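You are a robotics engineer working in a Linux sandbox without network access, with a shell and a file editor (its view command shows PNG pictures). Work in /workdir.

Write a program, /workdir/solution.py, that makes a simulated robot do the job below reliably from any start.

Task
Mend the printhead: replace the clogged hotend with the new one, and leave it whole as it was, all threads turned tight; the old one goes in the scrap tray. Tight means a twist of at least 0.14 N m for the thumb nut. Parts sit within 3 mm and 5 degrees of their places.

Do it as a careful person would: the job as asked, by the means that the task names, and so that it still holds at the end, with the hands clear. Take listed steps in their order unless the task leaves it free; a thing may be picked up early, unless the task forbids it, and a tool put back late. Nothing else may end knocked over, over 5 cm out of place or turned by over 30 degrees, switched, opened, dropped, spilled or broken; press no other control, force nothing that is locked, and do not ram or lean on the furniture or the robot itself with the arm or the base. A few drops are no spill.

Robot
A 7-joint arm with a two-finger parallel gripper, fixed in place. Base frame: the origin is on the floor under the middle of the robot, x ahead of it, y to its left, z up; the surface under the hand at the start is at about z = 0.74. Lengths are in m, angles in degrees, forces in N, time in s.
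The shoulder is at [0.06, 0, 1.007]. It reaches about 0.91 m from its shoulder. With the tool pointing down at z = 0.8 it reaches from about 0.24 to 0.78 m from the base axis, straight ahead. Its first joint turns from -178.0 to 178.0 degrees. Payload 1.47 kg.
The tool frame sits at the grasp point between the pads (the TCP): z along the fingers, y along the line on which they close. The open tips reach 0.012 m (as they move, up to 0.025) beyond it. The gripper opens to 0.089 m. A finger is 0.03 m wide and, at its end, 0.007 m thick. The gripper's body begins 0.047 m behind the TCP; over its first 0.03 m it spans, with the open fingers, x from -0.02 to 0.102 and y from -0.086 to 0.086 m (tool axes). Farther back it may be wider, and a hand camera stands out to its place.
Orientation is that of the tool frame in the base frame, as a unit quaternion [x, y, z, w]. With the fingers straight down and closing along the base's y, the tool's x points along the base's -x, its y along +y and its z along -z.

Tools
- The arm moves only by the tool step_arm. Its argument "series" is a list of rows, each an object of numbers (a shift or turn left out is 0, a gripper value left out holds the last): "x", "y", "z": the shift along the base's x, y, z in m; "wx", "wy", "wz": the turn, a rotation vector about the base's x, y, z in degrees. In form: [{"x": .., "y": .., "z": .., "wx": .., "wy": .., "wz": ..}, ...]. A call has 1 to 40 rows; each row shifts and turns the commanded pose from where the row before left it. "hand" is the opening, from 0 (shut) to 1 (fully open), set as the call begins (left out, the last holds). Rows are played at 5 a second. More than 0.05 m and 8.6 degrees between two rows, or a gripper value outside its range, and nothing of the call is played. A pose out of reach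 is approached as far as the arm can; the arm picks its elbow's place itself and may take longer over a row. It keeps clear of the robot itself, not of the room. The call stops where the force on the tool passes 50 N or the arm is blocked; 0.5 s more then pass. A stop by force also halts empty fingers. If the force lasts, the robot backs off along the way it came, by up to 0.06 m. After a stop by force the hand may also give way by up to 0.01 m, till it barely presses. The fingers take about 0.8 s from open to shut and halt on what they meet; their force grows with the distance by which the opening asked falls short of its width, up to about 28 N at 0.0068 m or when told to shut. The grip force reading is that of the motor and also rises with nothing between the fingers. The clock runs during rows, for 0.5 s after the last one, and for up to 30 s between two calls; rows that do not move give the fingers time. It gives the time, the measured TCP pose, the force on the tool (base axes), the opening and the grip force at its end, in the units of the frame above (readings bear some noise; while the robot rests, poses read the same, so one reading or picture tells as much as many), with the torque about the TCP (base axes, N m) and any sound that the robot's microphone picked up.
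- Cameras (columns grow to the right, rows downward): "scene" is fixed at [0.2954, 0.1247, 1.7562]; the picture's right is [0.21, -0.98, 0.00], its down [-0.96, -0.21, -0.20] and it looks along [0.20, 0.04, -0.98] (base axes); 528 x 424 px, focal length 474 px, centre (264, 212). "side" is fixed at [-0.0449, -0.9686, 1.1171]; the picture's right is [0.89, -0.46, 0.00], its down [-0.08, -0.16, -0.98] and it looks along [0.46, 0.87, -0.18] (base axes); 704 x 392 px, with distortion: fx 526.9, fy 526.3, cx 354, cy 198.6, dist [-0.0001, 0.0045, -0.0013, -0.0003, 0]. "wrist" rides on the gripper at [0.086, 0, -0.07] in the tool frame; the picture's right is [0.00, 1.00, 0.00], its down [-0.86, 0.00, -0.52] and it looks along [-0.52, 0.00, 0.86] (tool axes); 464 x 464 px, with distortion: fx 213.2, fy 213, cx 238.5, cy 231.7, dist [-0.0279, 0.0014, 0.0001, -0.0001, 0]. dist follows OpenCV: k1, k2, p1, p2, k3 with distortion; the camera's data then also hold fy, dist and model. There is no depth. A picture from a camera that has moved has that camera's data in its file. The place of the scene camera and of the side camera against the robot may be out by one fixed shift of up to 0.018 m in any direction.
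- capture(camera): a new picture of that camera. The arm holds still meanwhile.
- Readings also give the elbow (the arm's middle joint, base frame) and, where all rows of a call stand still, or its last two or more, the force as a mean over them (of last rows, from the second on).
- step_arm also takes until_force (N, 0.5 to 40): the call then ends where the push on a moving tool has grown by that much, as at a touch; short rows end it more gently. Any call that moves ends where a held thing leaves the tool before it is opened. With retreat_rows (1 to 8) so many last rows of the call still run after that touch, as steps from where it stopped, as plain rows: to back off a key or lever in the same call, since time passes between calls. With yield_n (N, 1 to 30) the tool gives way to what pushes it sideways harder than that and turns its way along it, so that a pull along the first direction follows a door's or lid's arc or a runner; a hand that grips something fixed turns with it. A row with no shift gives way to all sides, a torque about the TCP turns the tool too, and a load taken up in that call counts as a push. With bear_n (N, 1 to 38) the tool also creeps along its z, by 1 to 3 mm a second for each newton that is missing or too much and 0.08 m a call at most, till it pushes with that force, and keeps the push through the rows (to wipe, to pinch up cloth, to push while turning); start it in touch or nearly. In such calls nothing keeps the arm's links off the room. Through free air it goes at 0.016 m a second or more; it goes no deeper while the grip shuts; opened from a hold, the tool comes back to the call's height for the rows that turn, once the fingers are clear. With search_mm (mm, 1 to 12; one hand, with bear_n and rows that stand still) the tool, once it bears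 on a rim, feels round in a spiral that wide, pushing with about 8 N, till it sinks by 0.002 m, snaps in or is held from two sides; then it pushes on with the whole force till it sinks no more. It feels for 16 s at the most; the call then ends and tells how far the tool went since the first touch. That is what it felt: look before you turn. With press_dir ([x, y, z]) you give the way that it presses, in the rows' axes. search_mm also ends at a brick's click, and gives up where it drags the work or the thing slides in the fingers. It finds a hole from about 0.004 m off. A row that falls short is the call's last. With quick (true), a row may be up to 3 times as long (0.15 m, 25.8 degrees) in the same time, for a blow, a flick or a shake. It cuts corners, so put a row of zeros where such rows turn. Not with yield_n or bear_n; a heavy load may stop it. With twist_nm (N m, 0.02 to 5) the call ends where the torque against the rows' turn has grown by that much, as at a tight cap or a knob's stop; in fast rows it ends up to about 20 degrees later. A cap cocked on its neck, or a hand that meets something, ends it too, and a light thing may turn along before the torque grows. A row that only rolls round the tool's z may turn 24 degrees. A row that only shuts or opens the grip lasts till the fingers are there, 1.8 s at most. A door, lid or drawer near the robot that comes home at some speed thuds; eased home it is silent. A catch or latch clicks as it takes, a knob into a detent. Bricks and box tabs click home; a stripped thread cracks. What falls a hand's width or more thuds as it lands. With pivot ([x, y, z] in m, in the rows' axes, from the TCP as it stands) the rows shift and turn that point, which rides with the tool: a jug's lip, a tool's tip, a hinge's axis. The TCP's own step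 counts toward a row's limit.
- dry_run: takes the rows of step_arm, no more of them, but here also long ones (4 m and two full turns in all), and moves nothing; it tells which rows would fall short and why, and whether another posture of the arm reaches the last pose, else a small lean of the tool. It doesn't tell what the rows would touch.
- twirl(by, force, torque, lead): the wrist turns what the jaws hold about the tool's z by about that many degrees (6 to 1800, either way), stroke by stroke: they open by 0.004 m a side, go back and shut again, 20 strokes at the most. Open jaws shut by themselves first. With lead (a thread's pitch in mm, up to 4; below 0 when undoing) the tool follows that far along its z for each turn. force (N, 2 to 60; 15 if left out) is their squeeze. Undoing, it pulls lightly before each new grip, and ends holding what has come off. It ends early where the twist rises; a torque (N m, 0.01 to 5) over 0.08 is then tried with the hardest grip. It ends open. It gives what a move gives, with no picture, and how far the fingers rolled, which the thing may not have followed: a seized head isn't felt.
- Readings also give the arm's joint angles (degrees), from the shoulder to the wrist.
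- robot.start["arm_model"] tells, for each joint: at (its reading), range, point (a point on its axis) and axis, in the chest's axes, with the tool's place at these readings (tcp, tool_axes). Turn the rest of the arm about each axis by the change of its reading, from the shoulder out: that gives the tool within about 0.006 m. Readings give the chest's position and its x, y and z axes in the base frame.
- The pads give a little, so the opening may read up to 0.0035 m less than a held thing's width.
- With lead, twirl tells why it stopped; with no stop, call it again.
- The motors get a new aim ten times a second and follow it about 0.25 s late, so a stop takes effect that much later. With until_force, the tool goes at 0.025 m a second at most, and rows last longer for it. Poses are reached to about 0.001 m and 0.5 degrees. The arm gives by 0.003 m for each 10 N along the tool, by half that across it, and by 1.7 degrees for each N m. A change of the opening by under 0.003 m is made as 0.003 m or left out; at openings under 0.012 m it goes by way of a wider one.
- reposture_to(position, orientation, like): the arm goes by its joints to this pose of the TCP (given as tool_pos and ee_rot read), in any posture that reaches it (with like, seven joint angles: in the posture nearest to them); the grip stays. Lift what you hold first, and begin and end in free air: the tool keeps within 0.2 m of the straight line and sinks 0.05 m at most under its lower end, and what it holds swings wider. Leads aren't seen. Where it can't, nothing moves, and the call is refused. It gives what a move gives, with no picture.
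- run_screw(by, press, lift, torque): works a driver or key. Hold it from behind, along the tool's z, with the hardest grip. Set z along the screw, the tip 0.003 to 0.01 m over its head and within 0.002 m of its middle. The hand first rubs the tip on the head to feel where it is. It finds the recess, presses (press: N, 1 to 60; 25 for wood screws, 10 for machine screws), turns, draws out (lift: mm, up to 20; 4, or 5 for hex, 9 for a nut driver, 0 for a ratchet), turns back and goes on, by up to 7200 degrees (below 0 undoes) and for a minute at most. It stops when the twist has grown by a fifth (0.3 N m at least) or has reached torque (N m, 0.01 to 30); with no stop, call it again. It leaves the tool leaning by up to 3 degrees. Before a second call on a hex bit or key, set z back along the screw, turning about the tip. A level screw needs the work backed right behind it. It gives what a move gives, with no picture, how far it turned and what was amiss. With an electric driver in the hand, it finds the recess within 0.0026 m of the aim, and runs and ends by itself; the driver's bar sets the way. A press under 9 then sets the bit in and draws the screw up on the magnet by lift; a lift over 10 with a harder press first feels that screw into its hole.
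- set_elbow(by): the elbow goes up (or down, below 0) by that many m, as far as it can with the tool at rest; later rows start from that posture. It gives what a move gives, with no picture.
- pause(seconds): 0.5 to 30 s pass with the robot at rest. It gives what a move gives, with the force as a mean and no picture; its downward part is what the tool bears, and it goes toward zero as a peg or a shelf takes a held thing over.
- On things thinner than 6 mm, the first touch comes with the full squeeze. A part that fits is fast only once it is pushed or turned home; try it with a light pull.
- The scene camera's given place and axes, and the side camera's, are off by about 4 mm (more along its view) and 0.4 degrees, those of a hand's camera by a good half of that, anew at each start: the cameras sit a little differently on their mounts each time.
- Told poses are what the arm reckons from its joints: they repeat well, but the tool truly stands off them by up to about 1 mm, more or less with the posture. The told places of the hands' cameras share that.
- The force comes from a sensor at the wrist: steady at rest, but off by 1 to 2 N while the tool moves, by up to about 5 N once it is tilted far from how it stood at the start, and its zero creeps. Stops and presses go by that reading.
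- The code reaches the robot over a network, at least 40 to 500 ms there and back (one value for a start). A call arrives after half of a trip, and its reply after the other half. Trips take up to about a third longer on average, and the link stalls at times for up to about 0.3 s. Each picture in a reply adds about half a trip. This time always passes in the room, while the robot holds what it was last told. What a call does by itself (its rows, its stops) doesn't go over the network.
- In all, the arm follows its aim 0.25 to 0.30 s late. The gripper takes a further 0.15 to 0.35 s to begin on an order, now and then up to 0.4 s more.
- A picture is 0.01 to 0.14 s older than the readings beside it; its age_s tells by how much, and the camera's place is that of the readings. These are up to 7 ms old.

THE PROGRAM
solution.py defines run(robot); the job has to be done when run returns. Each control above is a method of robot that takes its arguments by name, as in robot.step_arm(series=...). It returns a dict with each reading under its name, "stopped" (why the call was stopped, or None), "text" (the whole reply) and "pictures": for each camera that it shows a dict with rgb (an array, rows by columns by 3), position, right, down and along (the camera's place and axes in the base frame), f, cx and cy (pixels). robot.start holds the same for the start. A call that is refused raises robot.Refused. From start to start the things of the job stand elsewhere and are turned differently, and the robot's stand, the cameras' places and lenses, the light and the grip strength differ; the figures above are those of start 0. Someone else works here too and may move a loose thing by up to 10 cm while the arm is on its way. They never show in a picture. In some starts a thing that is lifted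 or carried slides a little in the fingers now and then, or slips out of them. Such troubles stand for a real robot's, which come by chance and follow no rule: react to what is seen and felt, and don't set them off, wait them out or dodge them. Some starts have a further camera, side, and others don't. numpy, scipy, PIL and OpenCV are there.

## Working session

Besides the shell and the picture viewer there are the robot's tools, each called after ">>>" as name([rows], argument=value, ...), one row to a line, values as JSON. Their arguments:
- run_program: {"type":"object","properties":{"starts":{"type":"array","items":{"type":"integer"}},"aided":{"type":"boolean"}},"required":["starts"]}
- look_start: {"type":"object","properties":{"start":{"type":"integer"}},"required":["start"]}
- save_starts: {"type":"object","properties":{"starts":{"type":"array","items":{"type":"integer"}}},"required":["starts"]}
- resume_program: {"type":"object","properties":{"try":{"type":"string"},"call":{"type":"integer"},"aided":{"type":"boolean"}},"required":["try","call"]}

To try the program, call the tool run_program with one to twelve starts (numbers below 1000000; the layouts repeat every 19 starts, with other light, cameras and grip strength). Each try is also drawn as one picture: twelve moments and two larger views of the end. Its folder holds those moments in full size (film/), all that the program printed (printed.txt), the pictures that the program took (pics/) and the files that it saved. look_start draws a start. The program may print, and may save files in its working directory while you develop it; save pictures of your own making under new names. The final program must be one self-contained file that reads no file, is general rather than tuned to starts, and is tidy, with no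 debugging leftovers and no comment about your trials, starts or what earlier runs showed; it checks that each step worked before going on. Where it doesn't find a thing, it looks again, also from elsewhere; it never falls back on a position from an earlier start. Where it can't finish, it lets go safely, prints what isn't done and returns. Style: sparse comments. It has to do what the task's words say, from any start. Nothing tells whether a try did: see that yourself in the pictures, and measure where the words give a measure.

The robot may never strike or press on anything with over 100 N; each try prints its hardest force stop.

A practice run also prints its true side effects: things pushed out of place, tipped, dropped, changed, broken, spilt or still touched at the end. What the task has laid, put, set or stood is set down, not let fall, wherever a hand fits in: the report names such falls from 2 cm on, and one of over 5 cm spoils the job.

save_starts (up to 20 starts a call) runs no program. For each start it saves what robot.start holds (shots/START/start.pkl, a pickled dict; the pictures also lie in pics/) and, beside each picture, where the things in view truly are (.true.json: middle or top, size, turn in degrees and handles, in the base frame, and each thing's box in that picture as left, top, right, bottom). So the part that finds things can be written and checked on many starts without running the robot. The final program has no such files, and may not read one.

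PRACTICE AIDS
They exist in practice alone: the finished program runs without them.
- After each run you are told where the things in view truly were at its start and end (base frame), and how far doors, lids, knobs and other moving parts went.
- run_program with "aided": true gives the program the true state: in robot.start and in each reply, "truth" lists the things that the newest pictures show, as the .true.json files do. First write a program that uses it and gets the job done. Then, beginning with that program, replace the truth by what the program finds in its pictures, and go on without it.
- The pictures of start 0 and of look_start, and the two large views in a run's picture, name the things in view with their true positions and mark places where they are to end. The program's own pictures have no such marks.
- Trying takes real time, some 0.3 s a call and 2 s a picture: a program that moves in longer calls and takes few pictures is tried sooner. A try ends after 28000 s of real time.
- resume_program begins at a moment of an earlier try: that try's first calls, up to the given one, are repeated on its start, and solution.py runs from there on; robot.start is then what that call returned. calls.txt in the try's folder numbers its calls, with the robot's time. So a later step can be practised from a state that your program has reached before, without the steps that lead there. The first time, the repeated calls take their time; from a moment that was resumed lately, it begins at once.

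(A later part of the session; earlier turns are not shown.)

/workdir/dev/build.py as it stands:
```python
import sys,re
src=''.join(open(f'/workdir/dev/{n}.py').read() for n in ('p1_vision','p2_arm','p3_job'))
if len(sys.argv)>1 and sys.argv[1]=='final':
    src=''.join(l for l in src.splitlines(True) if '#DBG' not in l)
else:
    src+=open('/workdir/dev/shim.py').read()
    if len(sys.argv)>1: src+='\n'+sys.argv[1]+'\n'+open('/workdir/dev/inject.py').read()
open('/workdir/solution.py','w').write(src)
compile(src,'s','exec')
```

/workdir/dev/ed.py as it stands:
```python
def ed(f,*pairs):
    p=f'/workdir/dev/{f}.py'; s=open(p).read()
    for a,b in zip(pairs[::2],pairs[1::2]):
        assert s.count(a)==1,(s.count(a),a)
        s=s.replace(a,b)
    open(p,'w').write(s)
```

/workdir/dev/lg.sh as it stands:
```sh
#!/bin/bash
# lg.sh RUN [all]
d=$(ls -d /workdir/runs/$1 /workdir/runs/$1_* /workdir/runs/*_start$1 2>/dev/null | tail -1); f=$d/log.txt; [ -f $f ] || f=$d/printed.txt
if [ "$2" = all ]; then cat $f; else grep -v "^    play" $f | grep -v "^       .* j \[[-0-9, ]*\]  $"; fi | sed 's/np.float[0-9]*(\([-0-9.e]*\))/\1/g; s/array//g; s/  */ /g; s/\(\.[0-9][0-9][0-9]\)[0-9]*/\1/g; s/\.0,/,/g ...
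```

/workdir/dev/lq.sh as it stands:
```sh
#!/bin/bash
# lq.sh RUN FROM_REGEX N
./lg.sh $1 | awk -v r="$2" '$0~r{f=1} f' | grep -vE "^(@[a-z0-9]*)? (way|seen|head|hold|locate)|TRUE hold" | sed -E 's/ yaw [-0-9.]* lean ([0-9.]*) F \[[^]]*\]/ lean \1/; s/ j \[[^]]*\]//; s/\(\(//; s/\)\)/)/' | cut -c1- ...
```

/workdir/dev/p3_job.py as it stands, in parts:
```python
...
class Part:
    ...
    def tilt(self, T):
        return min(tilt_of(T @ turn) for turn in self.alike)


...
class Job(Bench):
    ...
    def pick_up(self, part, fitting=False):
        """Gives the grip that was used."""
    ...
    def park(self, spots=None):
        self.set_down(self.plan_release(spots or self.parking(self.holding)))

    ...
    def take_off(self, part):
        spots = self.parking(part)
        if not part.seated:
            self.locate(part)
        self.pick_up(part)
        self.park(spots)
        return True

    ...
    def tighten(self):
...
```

```bash
cd /workdir/dev; ./lq.sh 029_start4 "STEP put_on \[.thumb" 1000 | grep -vE "^(@[a-z0-9]*)? miss" | head -60; echo; ./lq.sh 029_start11 "INJECT thumb" 1000 | grep -vE "^(@[a-z0-9]*)? miss" | grep -E "thumb|PRINT|STEP|LOC none" | head -50
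```

```text
INJECT thumb nut drop 1 -50
PRINT Trying again: INJECTED thumb nut.
STEP take_off ['thumb nut']
 LOC thumb nut 0.4 [541.2 39.2 758.7] -159 55 TRUE None
 LOC thumb nut 0.48 [639. 36.9 759.8] -43 0 TRUE None
 LOC thumb nut 0.45 [640.7 42.6 754.3] 138 61 TRUE None
 LOC thumb nut 0.33 [170.2 205.9 749. ] -2 90 TRUE None
 LOC thumb nut 0.43 [535.2 40.6 753.5] -123 113 TRUE None
 LOC thumb nut 0.44 [530.5 159.4 759.8] -67 58 TRUE None
 LOC thumb nut 0.51 [639.8 62.8 774.6] -90 90 TRUE None
 LOC thumb nut 0.42 [638.3 65.2 763.4] -166 62 TRUE None
 LOC thumb nut 0.52 [554.5 187.1 767.2] -154 76 TRUE None
 LOC thumb nut 0.55 [555.3 183. 761.7] 10 55 TRUE None
 LOC thumb nut 0.46 [606.3 183.1 757.8] -158 54 TRUE None
 LOC thumb nut 0.58 [558. 187.9 758.2] -107 48 TRUE None
 LOC thumb nut 0.47 [ 604.6 -606.9 749.1] 91 90 TRUE None
 LOC thumb nut 0.15 [179. 167.1 750.6] 0 0 TRUE None
 LOC thumb nut 0.15 [431.4 351.3 750.6] -180 180 TRUE None
 LOC thumb nut 0.16 [446.4 438.7 746.6] -180 180 TRUE None
 LOC thumb nut 0.39 [ 522.3 -606.3 752.5] -5 90 TRUE None
 LOC thumb nut 0.21 [169.3 511.1 746.1] -180 180 TRUE [ 4.7, -413.1, -690.1]), -12, 90)
 LOC thumb nut 0.14 [191.9 552.3 750.2] -180 180 TRUE None
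 LOC thumb nut 0.17 [184.9 401.7 746.3] -180 180 TRUE [ -10.9, -303.7, -690.3]), -12, 90)
 LOC thumb nut 0.37 [ 577.9 -625.5 747.2] 119 55 TRUE None
 LOC thumb nut 0.37 [ 158.9 -651.1 755.6] -81 78 TRUE [ 15.1, 749.1, -699.6]), -12, 90)
 plan thumb nut 15.08 w 0.019 [-10.6 0. 24.5] twist -130 lean [-0. 7.] (0.028, 0.0)
PRINT Trying again: the thumb nut is no longer where it was.
STEP take_off ['thumb nut']
 LOC thumb nut 0.47 [556.3 190.5 766.7] 178 0 TRUE None
 LOC thumb nut 0.52 [599.3 136.1 787.9] -159 90 TRUE None
 LOC thumb nut 0.45 [555.2 182.4 755.5] -105 50 TRUE None
 LOC thumb nut 0.4 [534.9 39.5 767.4] 2 0 TRUE None
 LOC thumb nut 0.39 [717.6 25.2 782.9] -171 90 TRUE None
 LOC thumb nut 0.31 [534.3 94.7 747.5] 32 0 TRUE None
 LOC thumb nut 0.48 [638.1 149.7 764.2] 13 90 TRUE None
 LOC thumb nut 0.59 [560.2 181.2 763.7] 141 79 TRUE None
 LOC thumb nut 0.62 [603.5 183. 766.9] -1 90 TRUE None
 LOC thumb nut 0.53 [567.3 186.7 771.1] -73 49 TRUE None
 LOC thumb nut 0.51 [552.9 189.4 752.7] 59 90 TRUE None
 LOC thumb nut 0.46 [ 604.3 -606.9 749.2] 91 90 TRUE None
 LOC thumb nut 0.34 [172.7 207.1 746.1] 164 0 TRUE None
 LOC thumb nut 0.14 [521.3 586.4 746.4] 180 180 TRUE None
 LOC none None
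 LOC thumb nut 0.19 [133.6 222. 746.5] -180 180 TRUE [ 40.4, -124. , -690.5]), -12, 90)
 LOC thumb nut 0.41 [ 496.9 -634.2 751.7] 12 107 TRUE None
 LOC thumb nut 0.23 [160.8 445.2 750.1] 180 180 TRUE None
 LOC thumb nut 0.13 [159.1 537.4 746.9] 0 0 TRUE None
 LOC thumb nut 0.22 [164. 541.4 749.8] 180 180 TRUE [ 10. , -443.4, -693.8]), -12, 90)
 LOC thumb nut 0.25 [170. 350.6 746.5] 0 0 TRUE None
 LOC thumb nut 0.36 [ 579.6 -622.8 752.6] 92 58 TRUE Noneawk: warning: escape sequence `\[' treated as plain `['
awk: cmd. line:1: (FILENAME=- FNR=1) fatal: invalid regexp: unbalanced [: /STEP put_on [.thumb/
```

```bash
cd /workdir/dev; ./lq.sh 029_start4 "STEP put_on ..thumb" 1000 | grep -vE "^(@[a-z0-9]*)? miss" | head -60; echo;  ./lq.sh 029_start7 "INJECT thumb" 1000 | grep -vE "^(@[a-z0-9]*)? miss" | grep -E "thumb|PRINT|STEP|LOC none" | head -30
```

```text
STEP put_on ['thumb nut']
 LOC thumb nut 0.43 [655.9 122. 756.5] 69 90 TRUE [ -20.9, -264. , -6.5]), 91, 90)
 LOC thumb nut 0.48 [636.8 133.7 755.3] -178 50 TRUE [ -1.8, -275.7, -5.3]), 91, 90)
 LOC thumb nut 0.41 [698.8 117.4 773.1] 175 51 TRUE [ -63.8, -259.4, -23.1]), 91, 90)
 LOC thumb nut 0.49 [704.1 164.4 791.8] -101 90 TRUE [ -69.1, -306.4, -41.8]), 91, 90)
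 LOC thumb nut 0.49 [732.5 127.1 759.7] 105 50 TRUE [ -97.5, -269.1, -9.7]), 91, 90)
 LOC thumb nut 0.42 [640.7 264.3 757.7] 156 0 TRUE [ -5.7, -406.3, -7.7]), 91, 90)
 LOC thumb nut 0.49 [706.9 249.5 789.9] -39 77 TRUE [ -71.9, -391.5, -39.9]), 91, 90)
 LOC thumb nut 0.49 [694.3 242.5 789.8] -175 67 TRUE [ -59.3, -384.5, -39.8]), 91, 90)
 LOC thumb nut 0.5 [706.3 284.1 764.5] 46 7 TRUE [ -71.3, -426.1, -14.5]), 91, 90)
 LOC thumb nut 0.5 [670.7 280. 765.7] -171 55 TRUE [ -35.7, -422. , -15.7]), 91, 90)
 LOC thumb nut 0.49 [673. 283.8 765.2] 84 50 TRUE [ -38. , -425.8, -15.2]), 91, 90)
 LOC thumb nut 0.56 [674.7 280.5 760.6] 45 53 TRUE [ -39.7, -422.5, -10.6]), 91, 90)
 LOC thumb nut 0.43 [490.6 138.7 786.1] 147 59 TRUE [ 144.4, -280.7, -36.1]), 91, 90)
 LOC thumb nut 0.36 [483.7 136.8 781.8] 156 78 TRUE [ 151.3, -278.8, -31.8]), 91, 90)
 LOC thumb nut 0.85 [ 636. -140.9 750.3] 91 90 TRUE [-1. , -1.1, -0.3]), 91, 90)
 plan thumb nut 11.53 w 0.019 [-6.9 0. 21.8] twist -14 lean [-16. 0.] (0.033, 0.0)
@wrist474 hover [-0.19 -0.02 0. ] 0.05 0.8
INJECT thumb nut plate -24 -59
PRINT Trying again: INJECTED thumb nut.
STEP put_on ['thumb nut']
 LOC thumb nut 0.45 [639.5 262.4 758.8] 19 36 TRUE [-121.5, -380.4, -8.8]), -107, 90)
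 LOC thumb nut 0.46 [661.9 277.7 760.8] 18 90 TRUE [-143.9, -395.7, -10.8]), -107, 90)
 LOC thumb nut 0.5 [689.9 245.5 787.1] -84 90 TRUE [-171.9, -363.5, -37.1]), -107, 90)
 LOC thumb nut 0.47 [653.1 279.4 761.4] -59 50 TRUE [-135.1, -397.4, -11.4]), -107, 90)
 LOC thumb nut 0.49 [652.5 280.5 759.3] -53 90 TRUE [-134.5, -398.5, -9.3]), -107, 90)
 LOC thumb nut 0.47 [711.6 120.7 765.5] -151 52 TRUE [-193.6, -238.7, -15.5]), -107, 90)
 LOC thumb nut 0.49 [722.5 123.3 762.1] 120 77 TRUE [-204.5, -241.3, -12.1]), -107, 90)
 LOC thumb nut 0.43 [735.9 127.6 767.6] -103 90 TRUE [-217.9, -245.6, -17.6]), -107, 90)
 LOC thumb nut 0.46 [722.9 190.2 803.6] 21 135 TRUE [-204.9, -308.2, -53.6]), -107, 90)
 LOC thumb nut 0.51 [743.6 219.8 776.3] -113 63 TRUE [-225.6, -337.8, -26.3]), -107, 90)
 LOC thumb nut 0.52 [705.3 284. 765.3] -123 0 TRUE [-187.3, -402. , -15.3]), -107, 90)
 LOC thumb nut 0.48 [665.3 289.6 772.9] -152 48 TRUE [-147.3, -407.6, -22.9]), -107, 90)
PRINT Stopped, as DEV time limit. Not done: tighten the thumb nut; press on the cover.

INJECT thumb nut drop -70 -1
PRINT Trying again: INJECTED thumb nut.
STEP put_on ['thumb nut']
 LOC thumb nut 0.43 [602.3 333.2 769.5] 104 71 TRUE [-10.3, -32.2, 18.5]), 36, 45)
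 LOC thumb nut 0.44 [557.3 171.2 764.6] -5 51 TRUE [ 34.7, 129.8, 23.4]), 36, 45)
 LOC thumb nut 0.41 [634.2 178.2 759.6] 51 0 TRUE [-42.2, 122.8, 28.4]), 36, 45)
 LOC thumb nut 0.58 [591.8 301.3 788. ] 72 45 TRUE [ 0.2, -0.3, -0. ]), 36, 45)
 LOC thumb nut 0.44 [640.8 292.6 769.5] 20 90 TRUE [-48.8, 8.4, 18.5]), 36, 45)
 LOC thumb nut 0.43 [553.2 335.2 765.7] -59 47 TRUE [ 38.8, -34.2, 22.3]), 36, 45)
 LOC thumb nut 0.48 [594.4 304.3 788. ] -52 90 TRUE [-2.4, -3.3, 0. ]), 36, 45)
 LOC thumb nut 0.35 [175.7 209.7 749.6] -94 90 TRUE None
 LOC thumb nut 0.38 [173.4 173.4 751.5] 78 106 TRUE None
 LOC thumb nut 0.35 [ 416.7 -501.8 749.5] -16 90 TRUE None
 LOC thumb nut 0.2 [106.6 379. 751.4] 0 0 TRUE [485.4, -78. , 36.6]), 36, 45)
 LOC thumb nut 0.15 [180.1 227.1 746.6] 180 180 TRUE [411.9, 73.9, 41.4]), 36, 45)
 LOC thumb nut 0.37 [ 669.5 -449. 751.2] 58 60 TRUE [-77.5, 750. , 36.8]), 36, 45)
 LOC thumb nut 0.35 [172.6 192.3 746.9] 135 0 TRUE [419.4, 108.7, 41.1]), 36, 45)
 LOC thumb nut 0.34 [ 474.4 -487.8 749.7] -91 90 TRUE [117.6, 788.8, 38.3]), 36, 45)
 LOC thumb nut 0.15 [ 64. 452.3 750.8] -180 180 TRUE [ 528. , -151.3, 37.2]), 36, 45)
 LOC thumb nut 0.15 [180.5 498.3 745.8] 180 180 TRUE [ 411.5, -197.3, 42.2]), 36, 45)
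 LOC thumb nut 0.18 [172.1 291.6 751.1] 180 180 TRUE [419.9, 9.4, 36.9]), 36, 45)
 LOC thumb nut 0.17 [157.2 240.8 750.9] 180 180 TRUE [434.8, 60.2, 37.1]), 36, 45)
 LOC thumb nut 0.33 [ 264.9 -464.9 749.7] -7 90 TRUE [327.1, 765.9, 38.3]), 36, 45)
 LOC thumb nut 0.36 [ 446.8 -591.9 750.2] 107 90 TRUE [145.2, 892.9, 37.8]), 36, 45)
PRINT Trying again: the thumb nut was not found.
STEP put_on ['thumb nut']
 LOC thumb nut 0.42 [640.9 274.9 777.6] -71 73 TRUE [-48.9, 26.1, 10.4]), 36, 45)
 LOC thumb nut 0.18 [617.6 467.5 743.9] 0 0 TRUE [ -25.6, -166.5, 44.1]), 36, 45)
 LOC thumb nut 0.39 [541.6 187. 764.3] -106 90 TRUE [ 50.4, 114. , 23.7]), 36, 45)
 LOC thumb nut 0.44 [631.2 175.4 759.1] -146 90 TRUE [-39.2, 125.6, 28.9]), 36, 45)
```

```bash
cd /workdir/dev; cat > e7.py <<'E'
from ed import ed
ed('p3_job', """        self.pick_up(part)
        self.park(spots)
        return True
""", """        self.pick_up(part)
        self.park(spots)
        return part.tilt(part.pose) < 45
""", """            part.seated = True
            return self.tighten() or not self.take_off(part)
""", """            part.seated = True
            if not self.tighten():
                self.take_off(part)
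            return part.seated
""")
E
python3 e7.py; python3 build.py
```

```text
(no output)
```

>>> run_program(starts=[2000,2001,2002,2003,2004,2005,2006,2007,2008,2009,2010,2011], aided=true)

```text
start 2000: the program ran to its end; ended at 861 s after 244 calls; force stops 0; side effects: none; picture: runs/030_start2000/film.png
truly, at the start (base frame, m): new hotend middle [0.714, 0.245, 0.748], turned 35.0 degrees; head cover middle [0.64, 0.076, 0.792], turned -90.0 degrees; clogged hotend middle [0.64, 0.065, 0.778], turned -90.0 degrees; scrap tray top [0.67, -0.2, 0.744], turned 90.0 degrees; small pad middle [0.63, 0.34, 0.742], turned -90.0 degrees
truly, at the end (base frame, m): new hotend middle [0.64, 0.065, 0.778], turned -90.0 degrees; head cover middle [0.64, 0.076, 0.792], turned -90.0 degrees; clogged hotend middle [0.669, -0.187, 0.752], turned 102.0 degrees; scrap tray top [0.67, -0.2, 0.744], turned 90.0 degrees; leaflet middle [0.899, 0.023, 0.873], turned -77.0 degrees; small pad middle [0.63, 0.34, 0.742], turned -90.0 degrees; scrap tray middle [0.67, -0.2, 0.751], turned -90.0 degrees
The printhead is mended.

start 2001: the program ran to its end; ended at 1261 s after 412 calls; force stops 0; side effects: none; picture: runs/030_start2001/film.png
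truly, at the start (base frame, m): new hotend middle [0.65, 0.173, 0.752], turned -75.0 degrees; head cover middle [0.59, 0.176, 0.792], turned -90.0 degrees; clogged hotend middle [0.59, 0.165, 0.778], turned -90.0 degrees; scrap tray top [0.62, -0.1, 0.744], turned 90.0 degrees; scrap tray middle [0.62, -0.1, 0.751], turned -90.0 degrees
truly, at the end (base frame, m): new hotend middle [0.59, 0.165, 0.778], turned -90.0 degrees; head cover middle [0.59, 0.176, 0.792], turned -90.0 degrees; clogged hotend middle [0.61, -0.096, 0.752], turned 170.0 degrees; scrap tray top [0.62, -0.1, 0.744], turned 90.0 degrees; leaflet middle [0.875, 0.17, 0.873], turned -83.0 degrees; small pad middle [0.58, 0.44, 0.742], turned -90.0 degrees; scrap tray middle [0.62, -0.1, 0.751], turned -90.0 degrees
Trying again: the clogged hotend slipped out of the fingers.
Trying again: the new hotend slipped out of the fingers.
Trying again: the new hotend slipped out of the fingers.
Trying again: the grip on the new hotend failed.
The printhead is mended.

start 2002: the program ran to its end; ended at 952 s after 246 calls; force stops 0; side effects: none; picture: runs/030_start2002/film.png
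truly, at the start (base frame, m): new hotend middle [0.495, 0.355, 0.748], turned -161.0 degrees; head cover middle [0.59, 0.226, 0.792], turned -90.0 degrees; clogged hotend middle [0.59, 0.215, 0.778], turned -90.0 degrees; scrap tray top [0.62, -0.05, 0.744], turned 90.0 degrees; small pad middle [0.58, 0.49, 0.742], turned -90.0 degrees
truly, at the end (base frame, m): new hotend middle [0.59, 0.215, 0.778], turned -90.0 degrees; head cover middle [0.59, 0.226, 0.792], turned -90.0 degrees; clogged hotend middle [0.616, -0.038, 0.752], turned 115.0 degrees; scrap tray top [0.62, -0.05, 0.744], turned 90.0 degrees; leaflet middle [0.824, 0.123, 0.873], turned -96.0 degrees; small pad middle [0.58, 0.49, 0.742], turned -90.0 degrees; scrap tray middle [0.62, -0.05, 0.751], turned -90.0 degrees
The printhead is mended.

start 2003: the program ran to its end; ended at 786 s after 239 calls; force stops 0; side effects: none; picture: runs/030_start2003/film.png
truly, at the start (base frame, m): new hotend middle [0.572, 0.467, 0.748], turned 31.0 degrees; head cover middle [0.64, 0.126, 0.792], turned -90.0 degrees; clogged hotend middle [0.64, 0.115, 0.778], turned -90.0 degrees; scrap tray top [0.67, -0.15, 0.744], turned 90.0 degrees
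truly, at the end (base frame, m): new hotend middle [0.64, 0.115, 0.778], turned -90.0 degrees; head cover middle [0.64, 0.126, 0.792], turned -90.0 degrees; clogged hotend middle [0.667, -0.137, 0.752], turned 105.0 degrees; scrap tray top [0.67, -0.15, 0.744], turned 90.0 degrees; leaflet middle [0.866, 0.248, 0.873], turned -88.0 degrees; small pad middle [0.63, 0.39, 0.742], turned -90.0 degrees; scrap tray middle [0.67, -0.15, 0.751], turned -90.0 degrees
The printhead is mended.

start 2004: the program ran to its end; ended at 791 s after 245 calls; force stops 0; side effects: none; picture: runs/030_start2004/film.png
truly, at the start (base frame, m): new hotend middle [0.585, 0.275, 0.753], turned -132.0 degrees; head cover middle [0.59, 0.076, 0.792], turned -90.0 degrees; clogged hotend middle [0.59, 0.065, 0.778], turned -90.0 degrees; scrap tray top [0.62, -0.2, 0.744], turned 90.0 degrees; small pad middle [0.574, 0.318, 0.742], turned -97.0 degrees
truly, at the end (base frame, m): new hotend middle [0.59, 0.065, 0.778], turned -90.0 degrees; head cover middle [0.59, 0.076, 0.792], turned -90.0 degrees; clogged hotend middle [0.616, -0.19, 0.752], turned 115.0 degrees; scrap tray top [0.62, -0.2, 0.744], turned 90.0 degrees; leaflet middle [0.828, -0.006, 0.873], turned -99.0 degrees; small pad middle [0.574, 0.318, 0.742], turned -97.0 degrees; scrap tray middle [0.62, -0.2, 0.751], turned -90.0 degrees
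The printhead is mended.

start 2005: the program ran to its end; ended at 809 s after 243 calls; force stops 0; side effects: none; picture: runs/030_start2005/film.png
truly, at the start (base frame, m): new hotend middle [0.702, 0.027, 0.748], turned 66.0 degrees; head cover middle [0.59, 0.126, 0.792], turned -90.0 degrees; clogged hotend middle [0.59, 0.115, 0.778], turned -90.0 degrees; scrap tray top [0.62, -0.15, 0.744], turned 90.0 degrees; small pad middle [0.58, 0.39, 0.742], turned -90.0 degrees; scrap tray middle [0.62, -0.15, 0.751], turned -90.0 degrees
truly, at the end (base frame, m): new hotend middle [0.59, 0.115, 0.778], turned -90.0 degrees; head cover middle [0.59, 0.126, 0.792], turned -90.0 degrees; clogged hotend middle [0.617, -0.138, 0.752], turned 104.0 degrees; scrap tray top [0.62, -0.15, 0.744], turned 90.0 degrees; leaflet middle [0.887, 0.111, 0.873], turned -84.0 degrees; small pad middle [0.58, 0.39, 0.742], turned -90.0 degrees; scrap tray middle [0.62, -0.15, 0.751], turned -90.0 degrees
The printhead is mended.

start 2006: the program ran to its end; ended at 863 s after 248 calls; force stops 0; side effects: none; picture: runs/030_start2006/film.png
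truly, at the start (base frame, m): new hotend middle [0.533, 0.184, 0.752], turned -121.0 degrees; head cover middle [0.59, 0.076, 0.792], turned -90.0 degrees; clogged hotend middle [0.59, 0.065, 0.778], turned -90.0 degrees; scrap tray top [0.62, -0.2, 0.744], turned 90.0 degrees; scrap tray middle [0.62, -0.2, 0.751], turned -90.0 degrees
truly, at the end (base frame, m): new hotend middle [0.59, 0.065, 0.778], turned -90.0 degrees; head cover middle [0.59, 0.076, 0.792], turned -90.0 degrees; clogged hotend middle [0.615, -0.19, 0.752], turned 116.0 degrees; scrap tray top [0.62, -0.2, 0.744], turned 90.0 degrees; leaflet middle [0.809, 0.081, 0.873], turned -97.0 degrees; small pad middle [0.58, 0.34, 0.742], turned -90.0 degrees; scrap tray middle [0.62, -0.2, 0.751], turned -90.0 degrees
The printhead is mended.

start 2007: the program ran to its end; ended at 793 s after 238 calls; force stops 0; side effects: none; picture: runs/030_start2007/film.png
truly, at the start (base frame, m): new hotend middle [0.577, 0.302, 0.748], turned 75.0 degrees; head cover middle [0.64, 0.126, 0.792], turned -90.0 degrees; clogged hotend middle [0.64, 0.115, 0.778], turned -90.0 degrees; scrap tray top [0.67, -0.15, 0.744], turned 90.0 degrees; scrap tray middle [0.67, -0.15, 0.751], turned -90.0 degrees
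truly, at the end (base frame, m): new hotend middle [0.64, 0.115, 0.778], turned -90.0 degrees; head cover middle [0.64, 0.126, 0.792], turned -90.0 degrees; clogged hotend middle [0.668, -0.142, 0.752], turned 108.0 degrees; scrap tray top [0.67, -0.15, 0.744], turned 90.0 degrees; leaflet middle [0.874, 0.145, 0.873], turned -90.0 degrees; small pad middle [0.63, 0.39, 0.742], turned -90.0 degrees; scrap tray middle [0.67, -0.15, 0.751], turned -90.0 degrees
The printhead is mended.

start 2008: the program ran to its end; ended at 913 s after 242 calls; force stops 0; side effects: none; picture: runs/030_start2008/film.png
truly, at the start (base frame, m): new hotend middle [0.673, 0.392, 0.748], turned -147.0 degrees; head cover middle [0.64, 0.226, 0.792], turned -90.0 degrees; clogged hotend middle [0.64, 0.215, 0.778], turned -90.0 degrees; scrap tray top [0.67, -0.05, 0.744], turned 90.0 degrees
truly, at the end (base frame, m): new hotend middle [0.64, 0.215, 0.778], turned -90.0 degrees; head cover middle [0.64, 0.226, 0.792], turned -90.0 degrees; clogged hotend middle [0.665, -0.039, 0.752], turned 115.0 degrees; scrap tray top [0.67, -0.05, 0.744], turned 90.0 degrees; leaflet middle [0.889, 0.287, 0.873], turned -79.0 degrees; small pad middle [0.63, 0.49, 0.742], turned -90.0 degrees; scrap tray middle [0.67, -0.05, 0.751], turned -90.0 degrees
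The printhead is mended.

start 2009: the program ran to its end; ended at 777 s after 244 calls; force stops 0; side effects: none; picture: runs/030_start2009/film.png
truly, at the start (base frame, m): new hotend middle [0.73, 0.191, 0.748], turned -64.0 degrees; head cover middle [0.64, 0.026, 0.792], turned -90.0 degrees; clogged hotend middle [0.64, 0.015, 0.778], turned -90.0 degrees; scrap tray top [0.67, -0.25, 0.744], turned 90.0 degrees; small pad middle [0.63, 0.29, 0.742], turned -90.0 degrees
truly, at the end (base frame, m): new hotend middle [0.64, 0.015, 0.778], turned -90.0 degrees; head cover middle [0.64, 0.026, 0.792], turned -90.0 degrees; clogged hotend middle [0.674, -0.26, 0.752], turned -67.0 degrees; scrap tray top [0.67, -0.25, 0.744], turned 90.0 degrees; leaflet middle [0.915, 0.067, 0.873], turned -92.0 degrees; small pad middle [0.63, 0.29, 0.742], turned -90.0 degrees; scrap tray middle [0.67, -0.25, 0.751], turned -90.0 degrees
The printhead is mended.

start 2010: the program ran to its end; ended at 807 s after 243 calls; force stops 0; side effects: none; picture: runs/030_start2010/film.png
truly, at the start (base frame, m): new hotend middle [0.181, 0.687, 0.748], turned -69.0 degrees; head cover middle [0.363, 0.612, 0.792], turned -45.0 degrees; clogged hotend middle [0.371, 0.604, 0.778], turned -45.0 degrees; scrap tray top [0.58, 0.438, 0.744], turned 135.0 degrees; scrap tray middle [0.58, 0.438, 0.751], turned -45.0 degrees
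truly, at the end (base frame, m): new hotend middle [0.371, 0.604, 0.778], turned -45.0 degrees; head cover middle [0.363, 0.612, 0.792], turned -45.0 degrees; clogged hotend middle [0.567, 0.443, 0.752], turned 160.0 degrees; scrap tray top [0.58, 0.438, 0.744], turned 135.0 degrees; leaflet middle [0.428, 0.837, 0.873], turned -44.0 degrees; small pad middle [0.17, 0.792, 0.742], turned -45.0 degrees; scrap tray middle [0.58, 0.438, 0.751], turned -45.0 degrees
The printhead is mended.

start 2011: the program ran to its end; ended at 873 s after 272 calls; force stops 0; side effects: none; picture: runs/030_start2011/film.png
truly, at the start (base frame, m): new hotend middle [0.653, 0.225, 0.748], turned 150.0 degrees; head cover middle [0.59, 0.076, 0.792], turned -90.0 degrees; clogged hotend middle [0.59, 0.065, 0.778], turned -90.0 degrees; scrap tray top [0.62, -0.2, 0.744], turned 90.0 degrees; scrap tray middle [0.62, -0.2, 0.751], turned -90.0 degrees; small pad middle [0.58, 0.34, 0.742], turned -90.0 degrees
truly, at the end (base frame, m): new hotend middle [0.59, 0.065, 0.778], turned -91.0 degrees; head cover middle [0.59, 0.076, 0.792], turned -90.0 degrees; clogged hotend middle [0.614, -0.189, 0.752], turned 115.0 degrees; scrap tray top [0.62, -0.2, 0.744], turned 90.0 degrees; small pad middle [0.58, 0.34, 0.742], turned -90.0 degrees; leaflet middle [0.907, 0.072, 0.873], turned -91.0 degrees; scrap tray middle [0.62, -0.2, 0.751], turned -90.0 degrees
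Trying again: the grip on the clamp bar failed.
The printhead is mended.
```

```bash
cd /workdir/dev; ./lq.sh 030_start2001 "STEP scrap" 1000 | grep -vE "^(@[a-z0-9]*)? miss" | head -90; echo ------; ./lq.sh 030_start2011 "STEP take_off ..clamp" 1000 | grep -vE "^(@[a-z0-9]*)? miss" | head -70
```

```text
STEP scrap ['clogged hotend']
 plan clogged hotend 2.35 w 0.018 [33.5 0. 20.2] twist -75 lean [0. 0.] (0.032, 0.0)
 release 1.3 [610.4 -68.5 771.2] twist 63 lean 0 tilt 0
 419.5 [599.4 50.5 851.2] lean 0.1 w 0.0 stopped in row 12: the held thing left the tool
PRINT Trying again: the clogged hotend slipped out of the fingers.
STEP scrap ['clogged hotend']
 LOC scrap tray 0.74 [621.7 -98.8 749.3] 90 0 TRUE [-1.7, -1.2, 1.7]), -90, 0)
 LOC clogged hotend 0.84 [557.3 60. 747.3] -161 180 TRUE [-0.3, -1. , 0.7]), -160, 0)
 LOC clogged hotend 0.88 [557.6 60.1 748. ] -160 180 TRUE [-0.6, -1.1, -0. ]), -160, 0)
 plan clogged hotend 0.76 w 0.022 [-0. -0. 20.2] twist -13 lean [ 0. -0.] (0.036, 0.0)
@wrist135 hover [ 0.12 -0.69 0. ] 0.14 0.92
 release 0.7 [622.2 -98.8 770.7] twist 0 lean 0 tilt 180
@wrist144 tray [-2.1 -0.4 0. ] 0.876
 release 0.5 [622.2 -98.8 770.7] twist 0 lean 0 tilt 180
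 507.6 [622.6 -98.5 775. ] lean 0.3 w 0.022 stopped in row 9 TOUCH
@wrist150 check clogged hotend [622.3 -97.6 752.4] 0.9
STEP put_on ['new hotend']
 LOC new hotend 0.73 [650.3 173.4 752. ] -75 180 TRUE [-0.3, -0.4, -0. ]), -75, 0)
 sits (15.1, [-7.7, 56.5, -25.3])
 plan new hotend 2.67 w 0.048 [-11. -11.2 19.1] twist 1 lean [ 0. -0.] (0.062, 0.0)
@wrist159 hover [ 0.54 0.24 -0. ] 0.72 0.81
 568.1 [634.7 171.3 849. ] lean 0.3 w 0.031 stopped in row 5: the held thing left the tool
PRINT Trying again: the new hotend slipped out of the fingers.
STEP put_on ['new hotend']
 LOC new hotend 0.75 [706.9 186.9 750.5] -25 90 TRUE [-0.9, -0.9, 0.5]), -25, 90)
 LOC new hotend 0.8 [706.5 186.7 751. ] -25 90 TRUE [-0.5, -0.7, -0. ]), -25, 90)
 sits (106.6, [-14.9, 105.5, -26.3])
 plan new hotend 12.76 w 0.048 [-4. 11.2 19.1] twist 131 lean [-16. 0.] (0.062, 0.0)
@wrist186 hover [ 0.31 -0.43 -0. ] 0.19 0.84
 661.1 [703.2 178.8 894.1] lean 16.5 w 0.0 stopped in row 5: the held thing left the tool
PRINT Trying again: the new hotend slipped out of the fingers.
STEP put_on ['new hotend']
 LOC new hotend 0.86 [693.6 193.8 750.9] -24 90 TRUE [-0.6, -0.8, 0.1]), -24, 90)
 sits (107.3, [-21.7, 92.4, -26.4])
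 plan new hotend 13.14 w 0.048 [-4. 11.2 19.1] twist 131 lean [ 0. -0.] (0.062, 0.0)
@wrist209 hover [ 0.41 -0.34 -0. ] 0.23 0.78
PRINT Trying again: the grip on the new hotend failed.
STEP put_on ['new hotend']
 LOC new hotend 0.81 [710.2 260.4 750.6] -15 90 TRUE [-0.2, -0.4, 0.4]), -15, 90)
 LOC new hotend 0.8 [710.6 260.5 750.6] -15 90 TRUE [-0.6, -0.5, 0.4]), -15, 90)
 sits (111.9, [-86.7, 108.8, -26.7])
 plan new hotend 14.17 w 0.048 [-4. 11.2 19.1] twist 126 lean [-0. -0.] (0.062, 0.0)
@wrist235 hover [ 0.21 0.07 -0. ] 0.22 0.79
@wrist247 release 22.7 [392.5 88.9 764.1] twist -14 lean 60 tilt 30
 792.2 [391.6 89.5 764.7] lean 60.2 w 0.048 stopped in row 11 TOUCH
STEP put_on ['new hotend']
 LOC new hotend 0.83 [401.5 95. 747.3] 120 0 TRUE [-1.5, -1. , 0.7]), 119, 0)
 sits (150.5, [91.2, -184, -30.0])
 plan new hotend 7.37 w 0.022 [ 0. 0. 20.2] twist 74 lean [0. 0.] (0.036, 0.0)
@wrist261 hover [-0.4 0.13 0. ] 0.17 0.97
@wrist273 release 12.0 [395.1 71.4 767.5] twist 15 lean 0 tilt 0
 848.5 [394.7 71.4 767.7] lean 0.5 w 0.022 stopped in row 11 TOUCH
STEP put_on ['new hotend']
 LOC new hotend 0.85 [384.9 73.1 747.9] 177 180 TRUE [-0.9, -1.1, 0.1]), 177, 0)
 sits (93.2, [103.9, -195, -29.4])
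 plan new hotend 1.97 w 0.048 [ 0. -11.2 19.1] twist 106 lean [ 0. -0.] (0.062, 0.0)
@wrist287 hover [ 0.18 -0.16 -0. ] 0.97 0.86
 902.6 [591. 164.9 802.3] lean 0.4 w 0.048 stopped in row 6 TOUCH
 height 5.03 [ 0.12 -0.43]
 height 5.03 [ 0.12 -0.43]
 910.7 [589.2 163.9 798.3] lean 1.7 w 0.048 stopped in row 3: it sank and bears again, or is held from two sides
 height 1.3 [-1.63 -0.95]
 height 1.3 [-1.63 -0.95]
 height 1.3 [-1.63 -0.95]
@wrist310 check new hotend 0.75
 sits (0.8, [0.3, -0.1, 0.6])
STEP put_on ['clamp bar']
 LOC clamp bar 0.89 [396.3 281.9 743.5] -50 180 TRUE [-1.3, -0.9, 0.5]), -50, 0)
 sits (40, [-105.4, -194.3, -45.8])
 plan clamp bar 0.0 w 0.014 [ 0. -0. 22.7] twist 0 lean [ 0. -0.] (0.028, 0.0)
@wrist319 hover [-0.25 -0.4 -0. ] 0.03 0.93
 961.6 [590.6 176.6 812.5] lean 0.2 w 0.014 stopped in row 18 TOUCH
 height 0.35 [-0.25 -0.32]
 height 0.35 [-0.25 -0.32]
 height 0.35 [-0.25 -0.32]
 height 0.35 [-0.25 -0.32]
 height 0.35 [-0.25 -0.32]
@wrist337 check clamp bar 0.84
 sits (3.5, [-0, 1.1, 0.2])
STEP put_on ['thumb nut']
 LOC thumb nut 0.91 [531.3 39.6 746.8] 142 0 TRUE [-1.3, -0.6, 0.2]), 84, 0)
 plan thumb nut 0.04 w 0.019 [ 0. 0. 20.8] twist -2 lean [0. 0.] (0.033, 0.0)
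@wrist346 hover [-0.13 -0.23 0. ] 0.02 0.94
 1012.0 [616.7 176.3 827.7] lean 0.1 w 0.019 stopped in row 7 TOUCH
 height 6.28 [ 0.1 -0.35]
 height 6.28 [ 0.1 -0.35]
 height 6.28 [ 0.1 -0.35]
 height 6.28 [ 0.1 -0.35]
 height 6.28 [ 0.1 -0.35]
 1168.1 [616.4 176.6 822.3] lean 0.7 w 0.029 the twist at the wrist rose to the torque asked for 
------
STEP take_off ['clamp bar']
@wrist71 plan clamp bar 0.14 w 0.014 [ 0. -0. 22.7] twist 8 lean [-0. -0.] (0.028, 0.0)
 release 10.8 [513.7 256.9 766.3] twist 0 lean 0 tilt 0
 363.4 [513.5 257.2 766.4] lean 0.2 w 0.013 stopped in row 11 TOUCH
STEP scrap ['clogged hotend']
 plan clogged hotend 2.52 w 0.018 [33.5 0. 20.2] twist -85 lean [ 0. -0.] (0.032, 0.0)
 release 1.0 [ 603.3 -168.7 770.5] twist 47 lean 0 tilt 0
@wrist104 tray [ 0.2 0.3 -0. ] 0.797
 release 1.0 [ 603.3 -168.7 770.5] twist 47 lean 0 tilt 0
 393.9 [ 603.9 -168.8 770.8] lean 0.1 w 0.018 stopped in row 11 TOUCH
@wrist110 check clogged hotend [ 617.3 -198.7 752.5] 0.88
STEP put_on ['new hotend']
 LOC new hotend 0.85 [651.3 225. 747.5] 150 0 TRUE [ 1.7, -0. , 0.5]), 150, 0)
 sits (120.2, [-143.2, 72.5, -29.6])
 plan new hotend 2.35 w 0.048 [ 0. -11.2 19.1] twist 141 lean [0. 0.] (0.062, 0.0)
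@wrist119 hover [ 0.08 -0.15 -0. ] 0.41 0.86
 449.0 [588.3 65. 798.7] lean 0.1 w 0.048 stopped in row 9 TOUCH
 height 2.13 [ 0.22 -0.29]
 height 2.13 [ 0.22 -0.29]
 height 2.13 [ 0.22 -0.29]
 height 2.13 [ 0.22 -0.29]
 height 2.13 [ 0.22 -0.29]
@wrist140 check new hotend 0.73
 sits (1.2, [-0.1, -1.6, -1.2])
STEP put_on ['clamp bar']
 LOC clamp bar 0.94 [513.4 258. 743.4] -61 0 TRUE [1.6, 0. , 0.6]), -60, 0)
 sits (29.7, [-181.3, -75.7, -45.7])
 plan clamp bar 0.0 w 0.014 [ 0. 0. 22.7] twist 0 lean [ 0. -0.] (0.028, 0.0)
@wrist149 hover [ 0.24 0.19 -0. ] 0.01 0.95
PRINT Trying again: the grip on the clamp bar failed.
STEP put_on ['clamp bar']
 LOC clamp bar 0.85 [561.5 234.9 743.7] -45 180 TRUE [1.5, 0.1, 0.3]), -45, 0)
 LOC clamp bar 0.92 [561.4 235.3 743.6] -45 0 TRUE [ 1.6, -0.3, 0.4]), -45, 0)
 sits (45.2, [-158.7, -27.7, -45.5])
 plan clamp bar 0.99 w 0.014 [ 0. -0. 22.7] twist -20 lean [0. 0.] (0.028, 0.0)
@wrist175 hover [ 0.26 -0.11 -0. ] 0.02 0.95
 546.1 [588.3 76.5 819.7] lean 0.2 w 0.013 stopped in row 11 TOUCH
 height 8.98 [0.15 0.09]
 height 8.98 [0.15 0.09]
 557.8 [587.7 76.6 811.3] lean 0.5 w 0.013 stopped in row 3: it sank and bears again, or is held from two sides
 height 0.58 [-0.32 0.14]
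 height 0.58 [-0.32 0.14]
 height 0.58 [-0.32 0.14]
@wrist195 check clamp bar 0.78
 sits (2.9, [-0.7, 1.6, 0.5])
STEP put_on ['thumb nut']
 LOC thumb nut 0.86 [526.7 -57.5 746.4] -142 0 TRUE [ 2.3, -0.5, 0.6]), -112, 0)
 plan thumb nut 0.0 w 0.019 [ 0. -0. 20.8] twist 0 lean [ 0. -0.] (0.033, 0.0)
@wrist204 hover [ 0.13 -0.1 0. ] 0.12 0.94
 599.9 [614.1 75.6 826.7] lean 0.0 w 0.019 stopped in row 7 TOUCH
 height 5.72 [-0.14 -0.91]
 height 5.72 [-0.14 -0.91]
 height 5.72 [-0.14 -0.91]
 height 5.72 [-0.14 -0.91]
 height 5.72 [-0.14 -0.91]
 755.1 [615.2 76.2 824.1] lean 0.7 w 0.029 the twist at the wrist rose to the torque asked for 
 784.6 [615.8 76. 821.9] lean 0.5 w 0.029 the twist at the wrist rose to the torque asked for 
 801.4 [615.6 75.7 821.9] lean 0.5 w 0.029 the twist at the wrist rose to the torque asked for 
@wrist232 check nut True 0.71
 sits (0, [-0, 0.1, 0.1])
STEP put_on ['cover']
 LOC cover 0.93 [394.1 77.6 760. ] -77 0 TRUE [ 1.9, -0.6, 1. ]), -77, 0)
@wrist243 notch [(53, 0.82), (53, 0.01)]
 plan cover 0.0 w 0.046 [ 0. 0. 20.5] twist 0 lean [0. 0.] (0.06, 0.0)
@wrist245 hover [-0.01 -0.02 0. ] 0.08 0.91
 860.6 [588.6 75.9 811.7] lean 0.3 w 0.045 stopped in row 30 TOUCH
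 height 0.39 [-0.24 -0.78]
 height 0.39 [-0.24 -0.78]
 height 0.39 [-0.24 -0.78]
 height 0.39 [-0.24 -0.78]
```

View /workdir/runs/030_start2001/film.png

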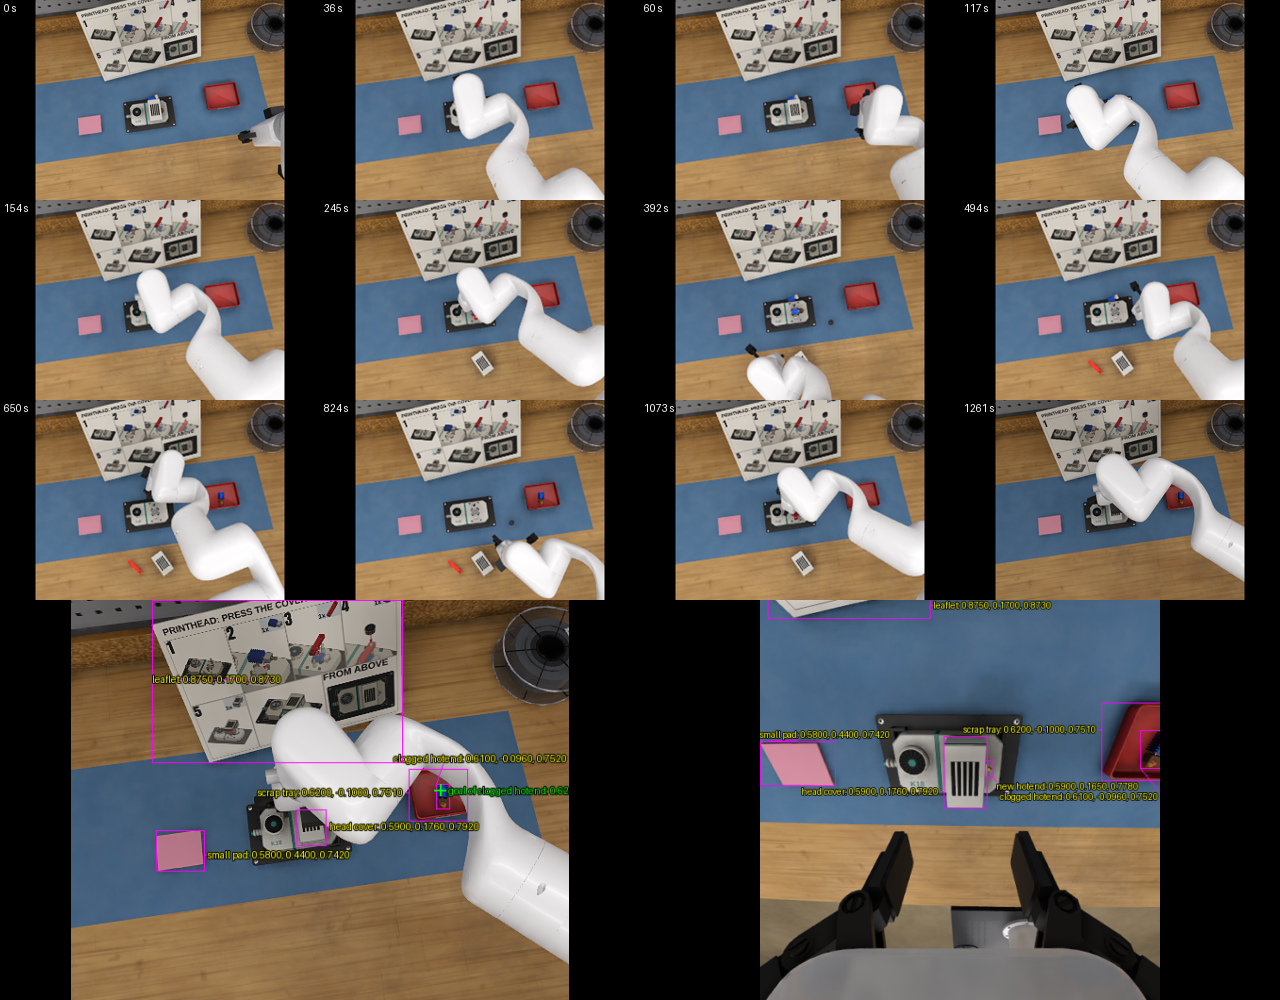

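```bash
cd /workdir/dev; python3 build.py final; awk 'length>120{print FILENAME": "FNR": "length}' /workdir/solution.py | wc -l; awk 'length>120{print FNR": "$0}' /workdir/solution.py; wc /workdir/solution.py; python3 -m pyflakes /workdir/solution.py 2>&1 | head; grep -n "log(\|remember\|true_" /workdir/solution.py | grep -v "np.log"
```

```text
12
258:     m = Model((-10, 10, -4, 4, -3, 7), (-4, 4, -10, 10, -3, 7), (-7.2, 7.2, -7.2, 7.2, -3, 7), (-5.5, 5.5, -5.5, 5.5, -7, -3),
350:         self.lens = np.array([[data['f'], 0, data['cx'] - 0.5], [0, data.get('fy', data['f']), data['cy'] - 0.5], [0, 0, 1]])
688:         rows = [dict(zip(('x', 'y', 'z', 'wx', 'wy', 'wz'), map(float, [*(B - A)[:3, 3], *(turn_between(A, B) * turn)])))
760:                 cost = self.cost + 8 * abs(closing[2]) + abs(lean) / 10 + abs(offset) / 5 + 0.6 * (self.depths[0] - depth)
793:     by_its_rim = [Grip(turn[:3, 0], 19.8, (6.5, 4, 2, 0), (0, 0, 2), (0, -5, 5, -9, 9), fits=True) for turn in turns[:12]]
981:         for twist, lift, behind, side in itertools.product(range(-150, 151, 50), (0, 0.04, 0.1), (0.1, 0.45, 0.8), (0, -0.45, 0.45)):
987:             cost = 8 * np.linalg.norm(eye - middle) - 5 * shown - 2.5 * fresh - 5 * min(0.6, unit(eye - middle) @ facing)
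1239:                 way = [(hand_model(opening), pose(-down * s) @ tool @ pose((0, shift * MM, 0))) for s in (0, 0.02, 0.04)]
1321:         spare = next((s for s in (14 * MM, 9 * MM) if self.room(arm.tool, self.grip_width + s, floor=-0.01) > 0), 6 * MM)
1394:         T, borne = fit_pose([self.arm.picture()], TRAY, self.tray.pose, (4, 4, 0), (0, 0, 3), self.carried(self.arm.tool))
1398:         part.pose, borne = fit_pose([self.arm.picture()], part.model, part.pose, (3, 3, 2), (4, 4, 4), self.things(part))
1443:         nut.pose, borne = fit_pose([arm.picture()], NUT, self.head @ nut.home, (0.7, 0.7, 3), (0, 0, 0), self.things(nut))
 1548  9124 72953 /workdir/solution.py
python3.13: No module named pyflakes
```

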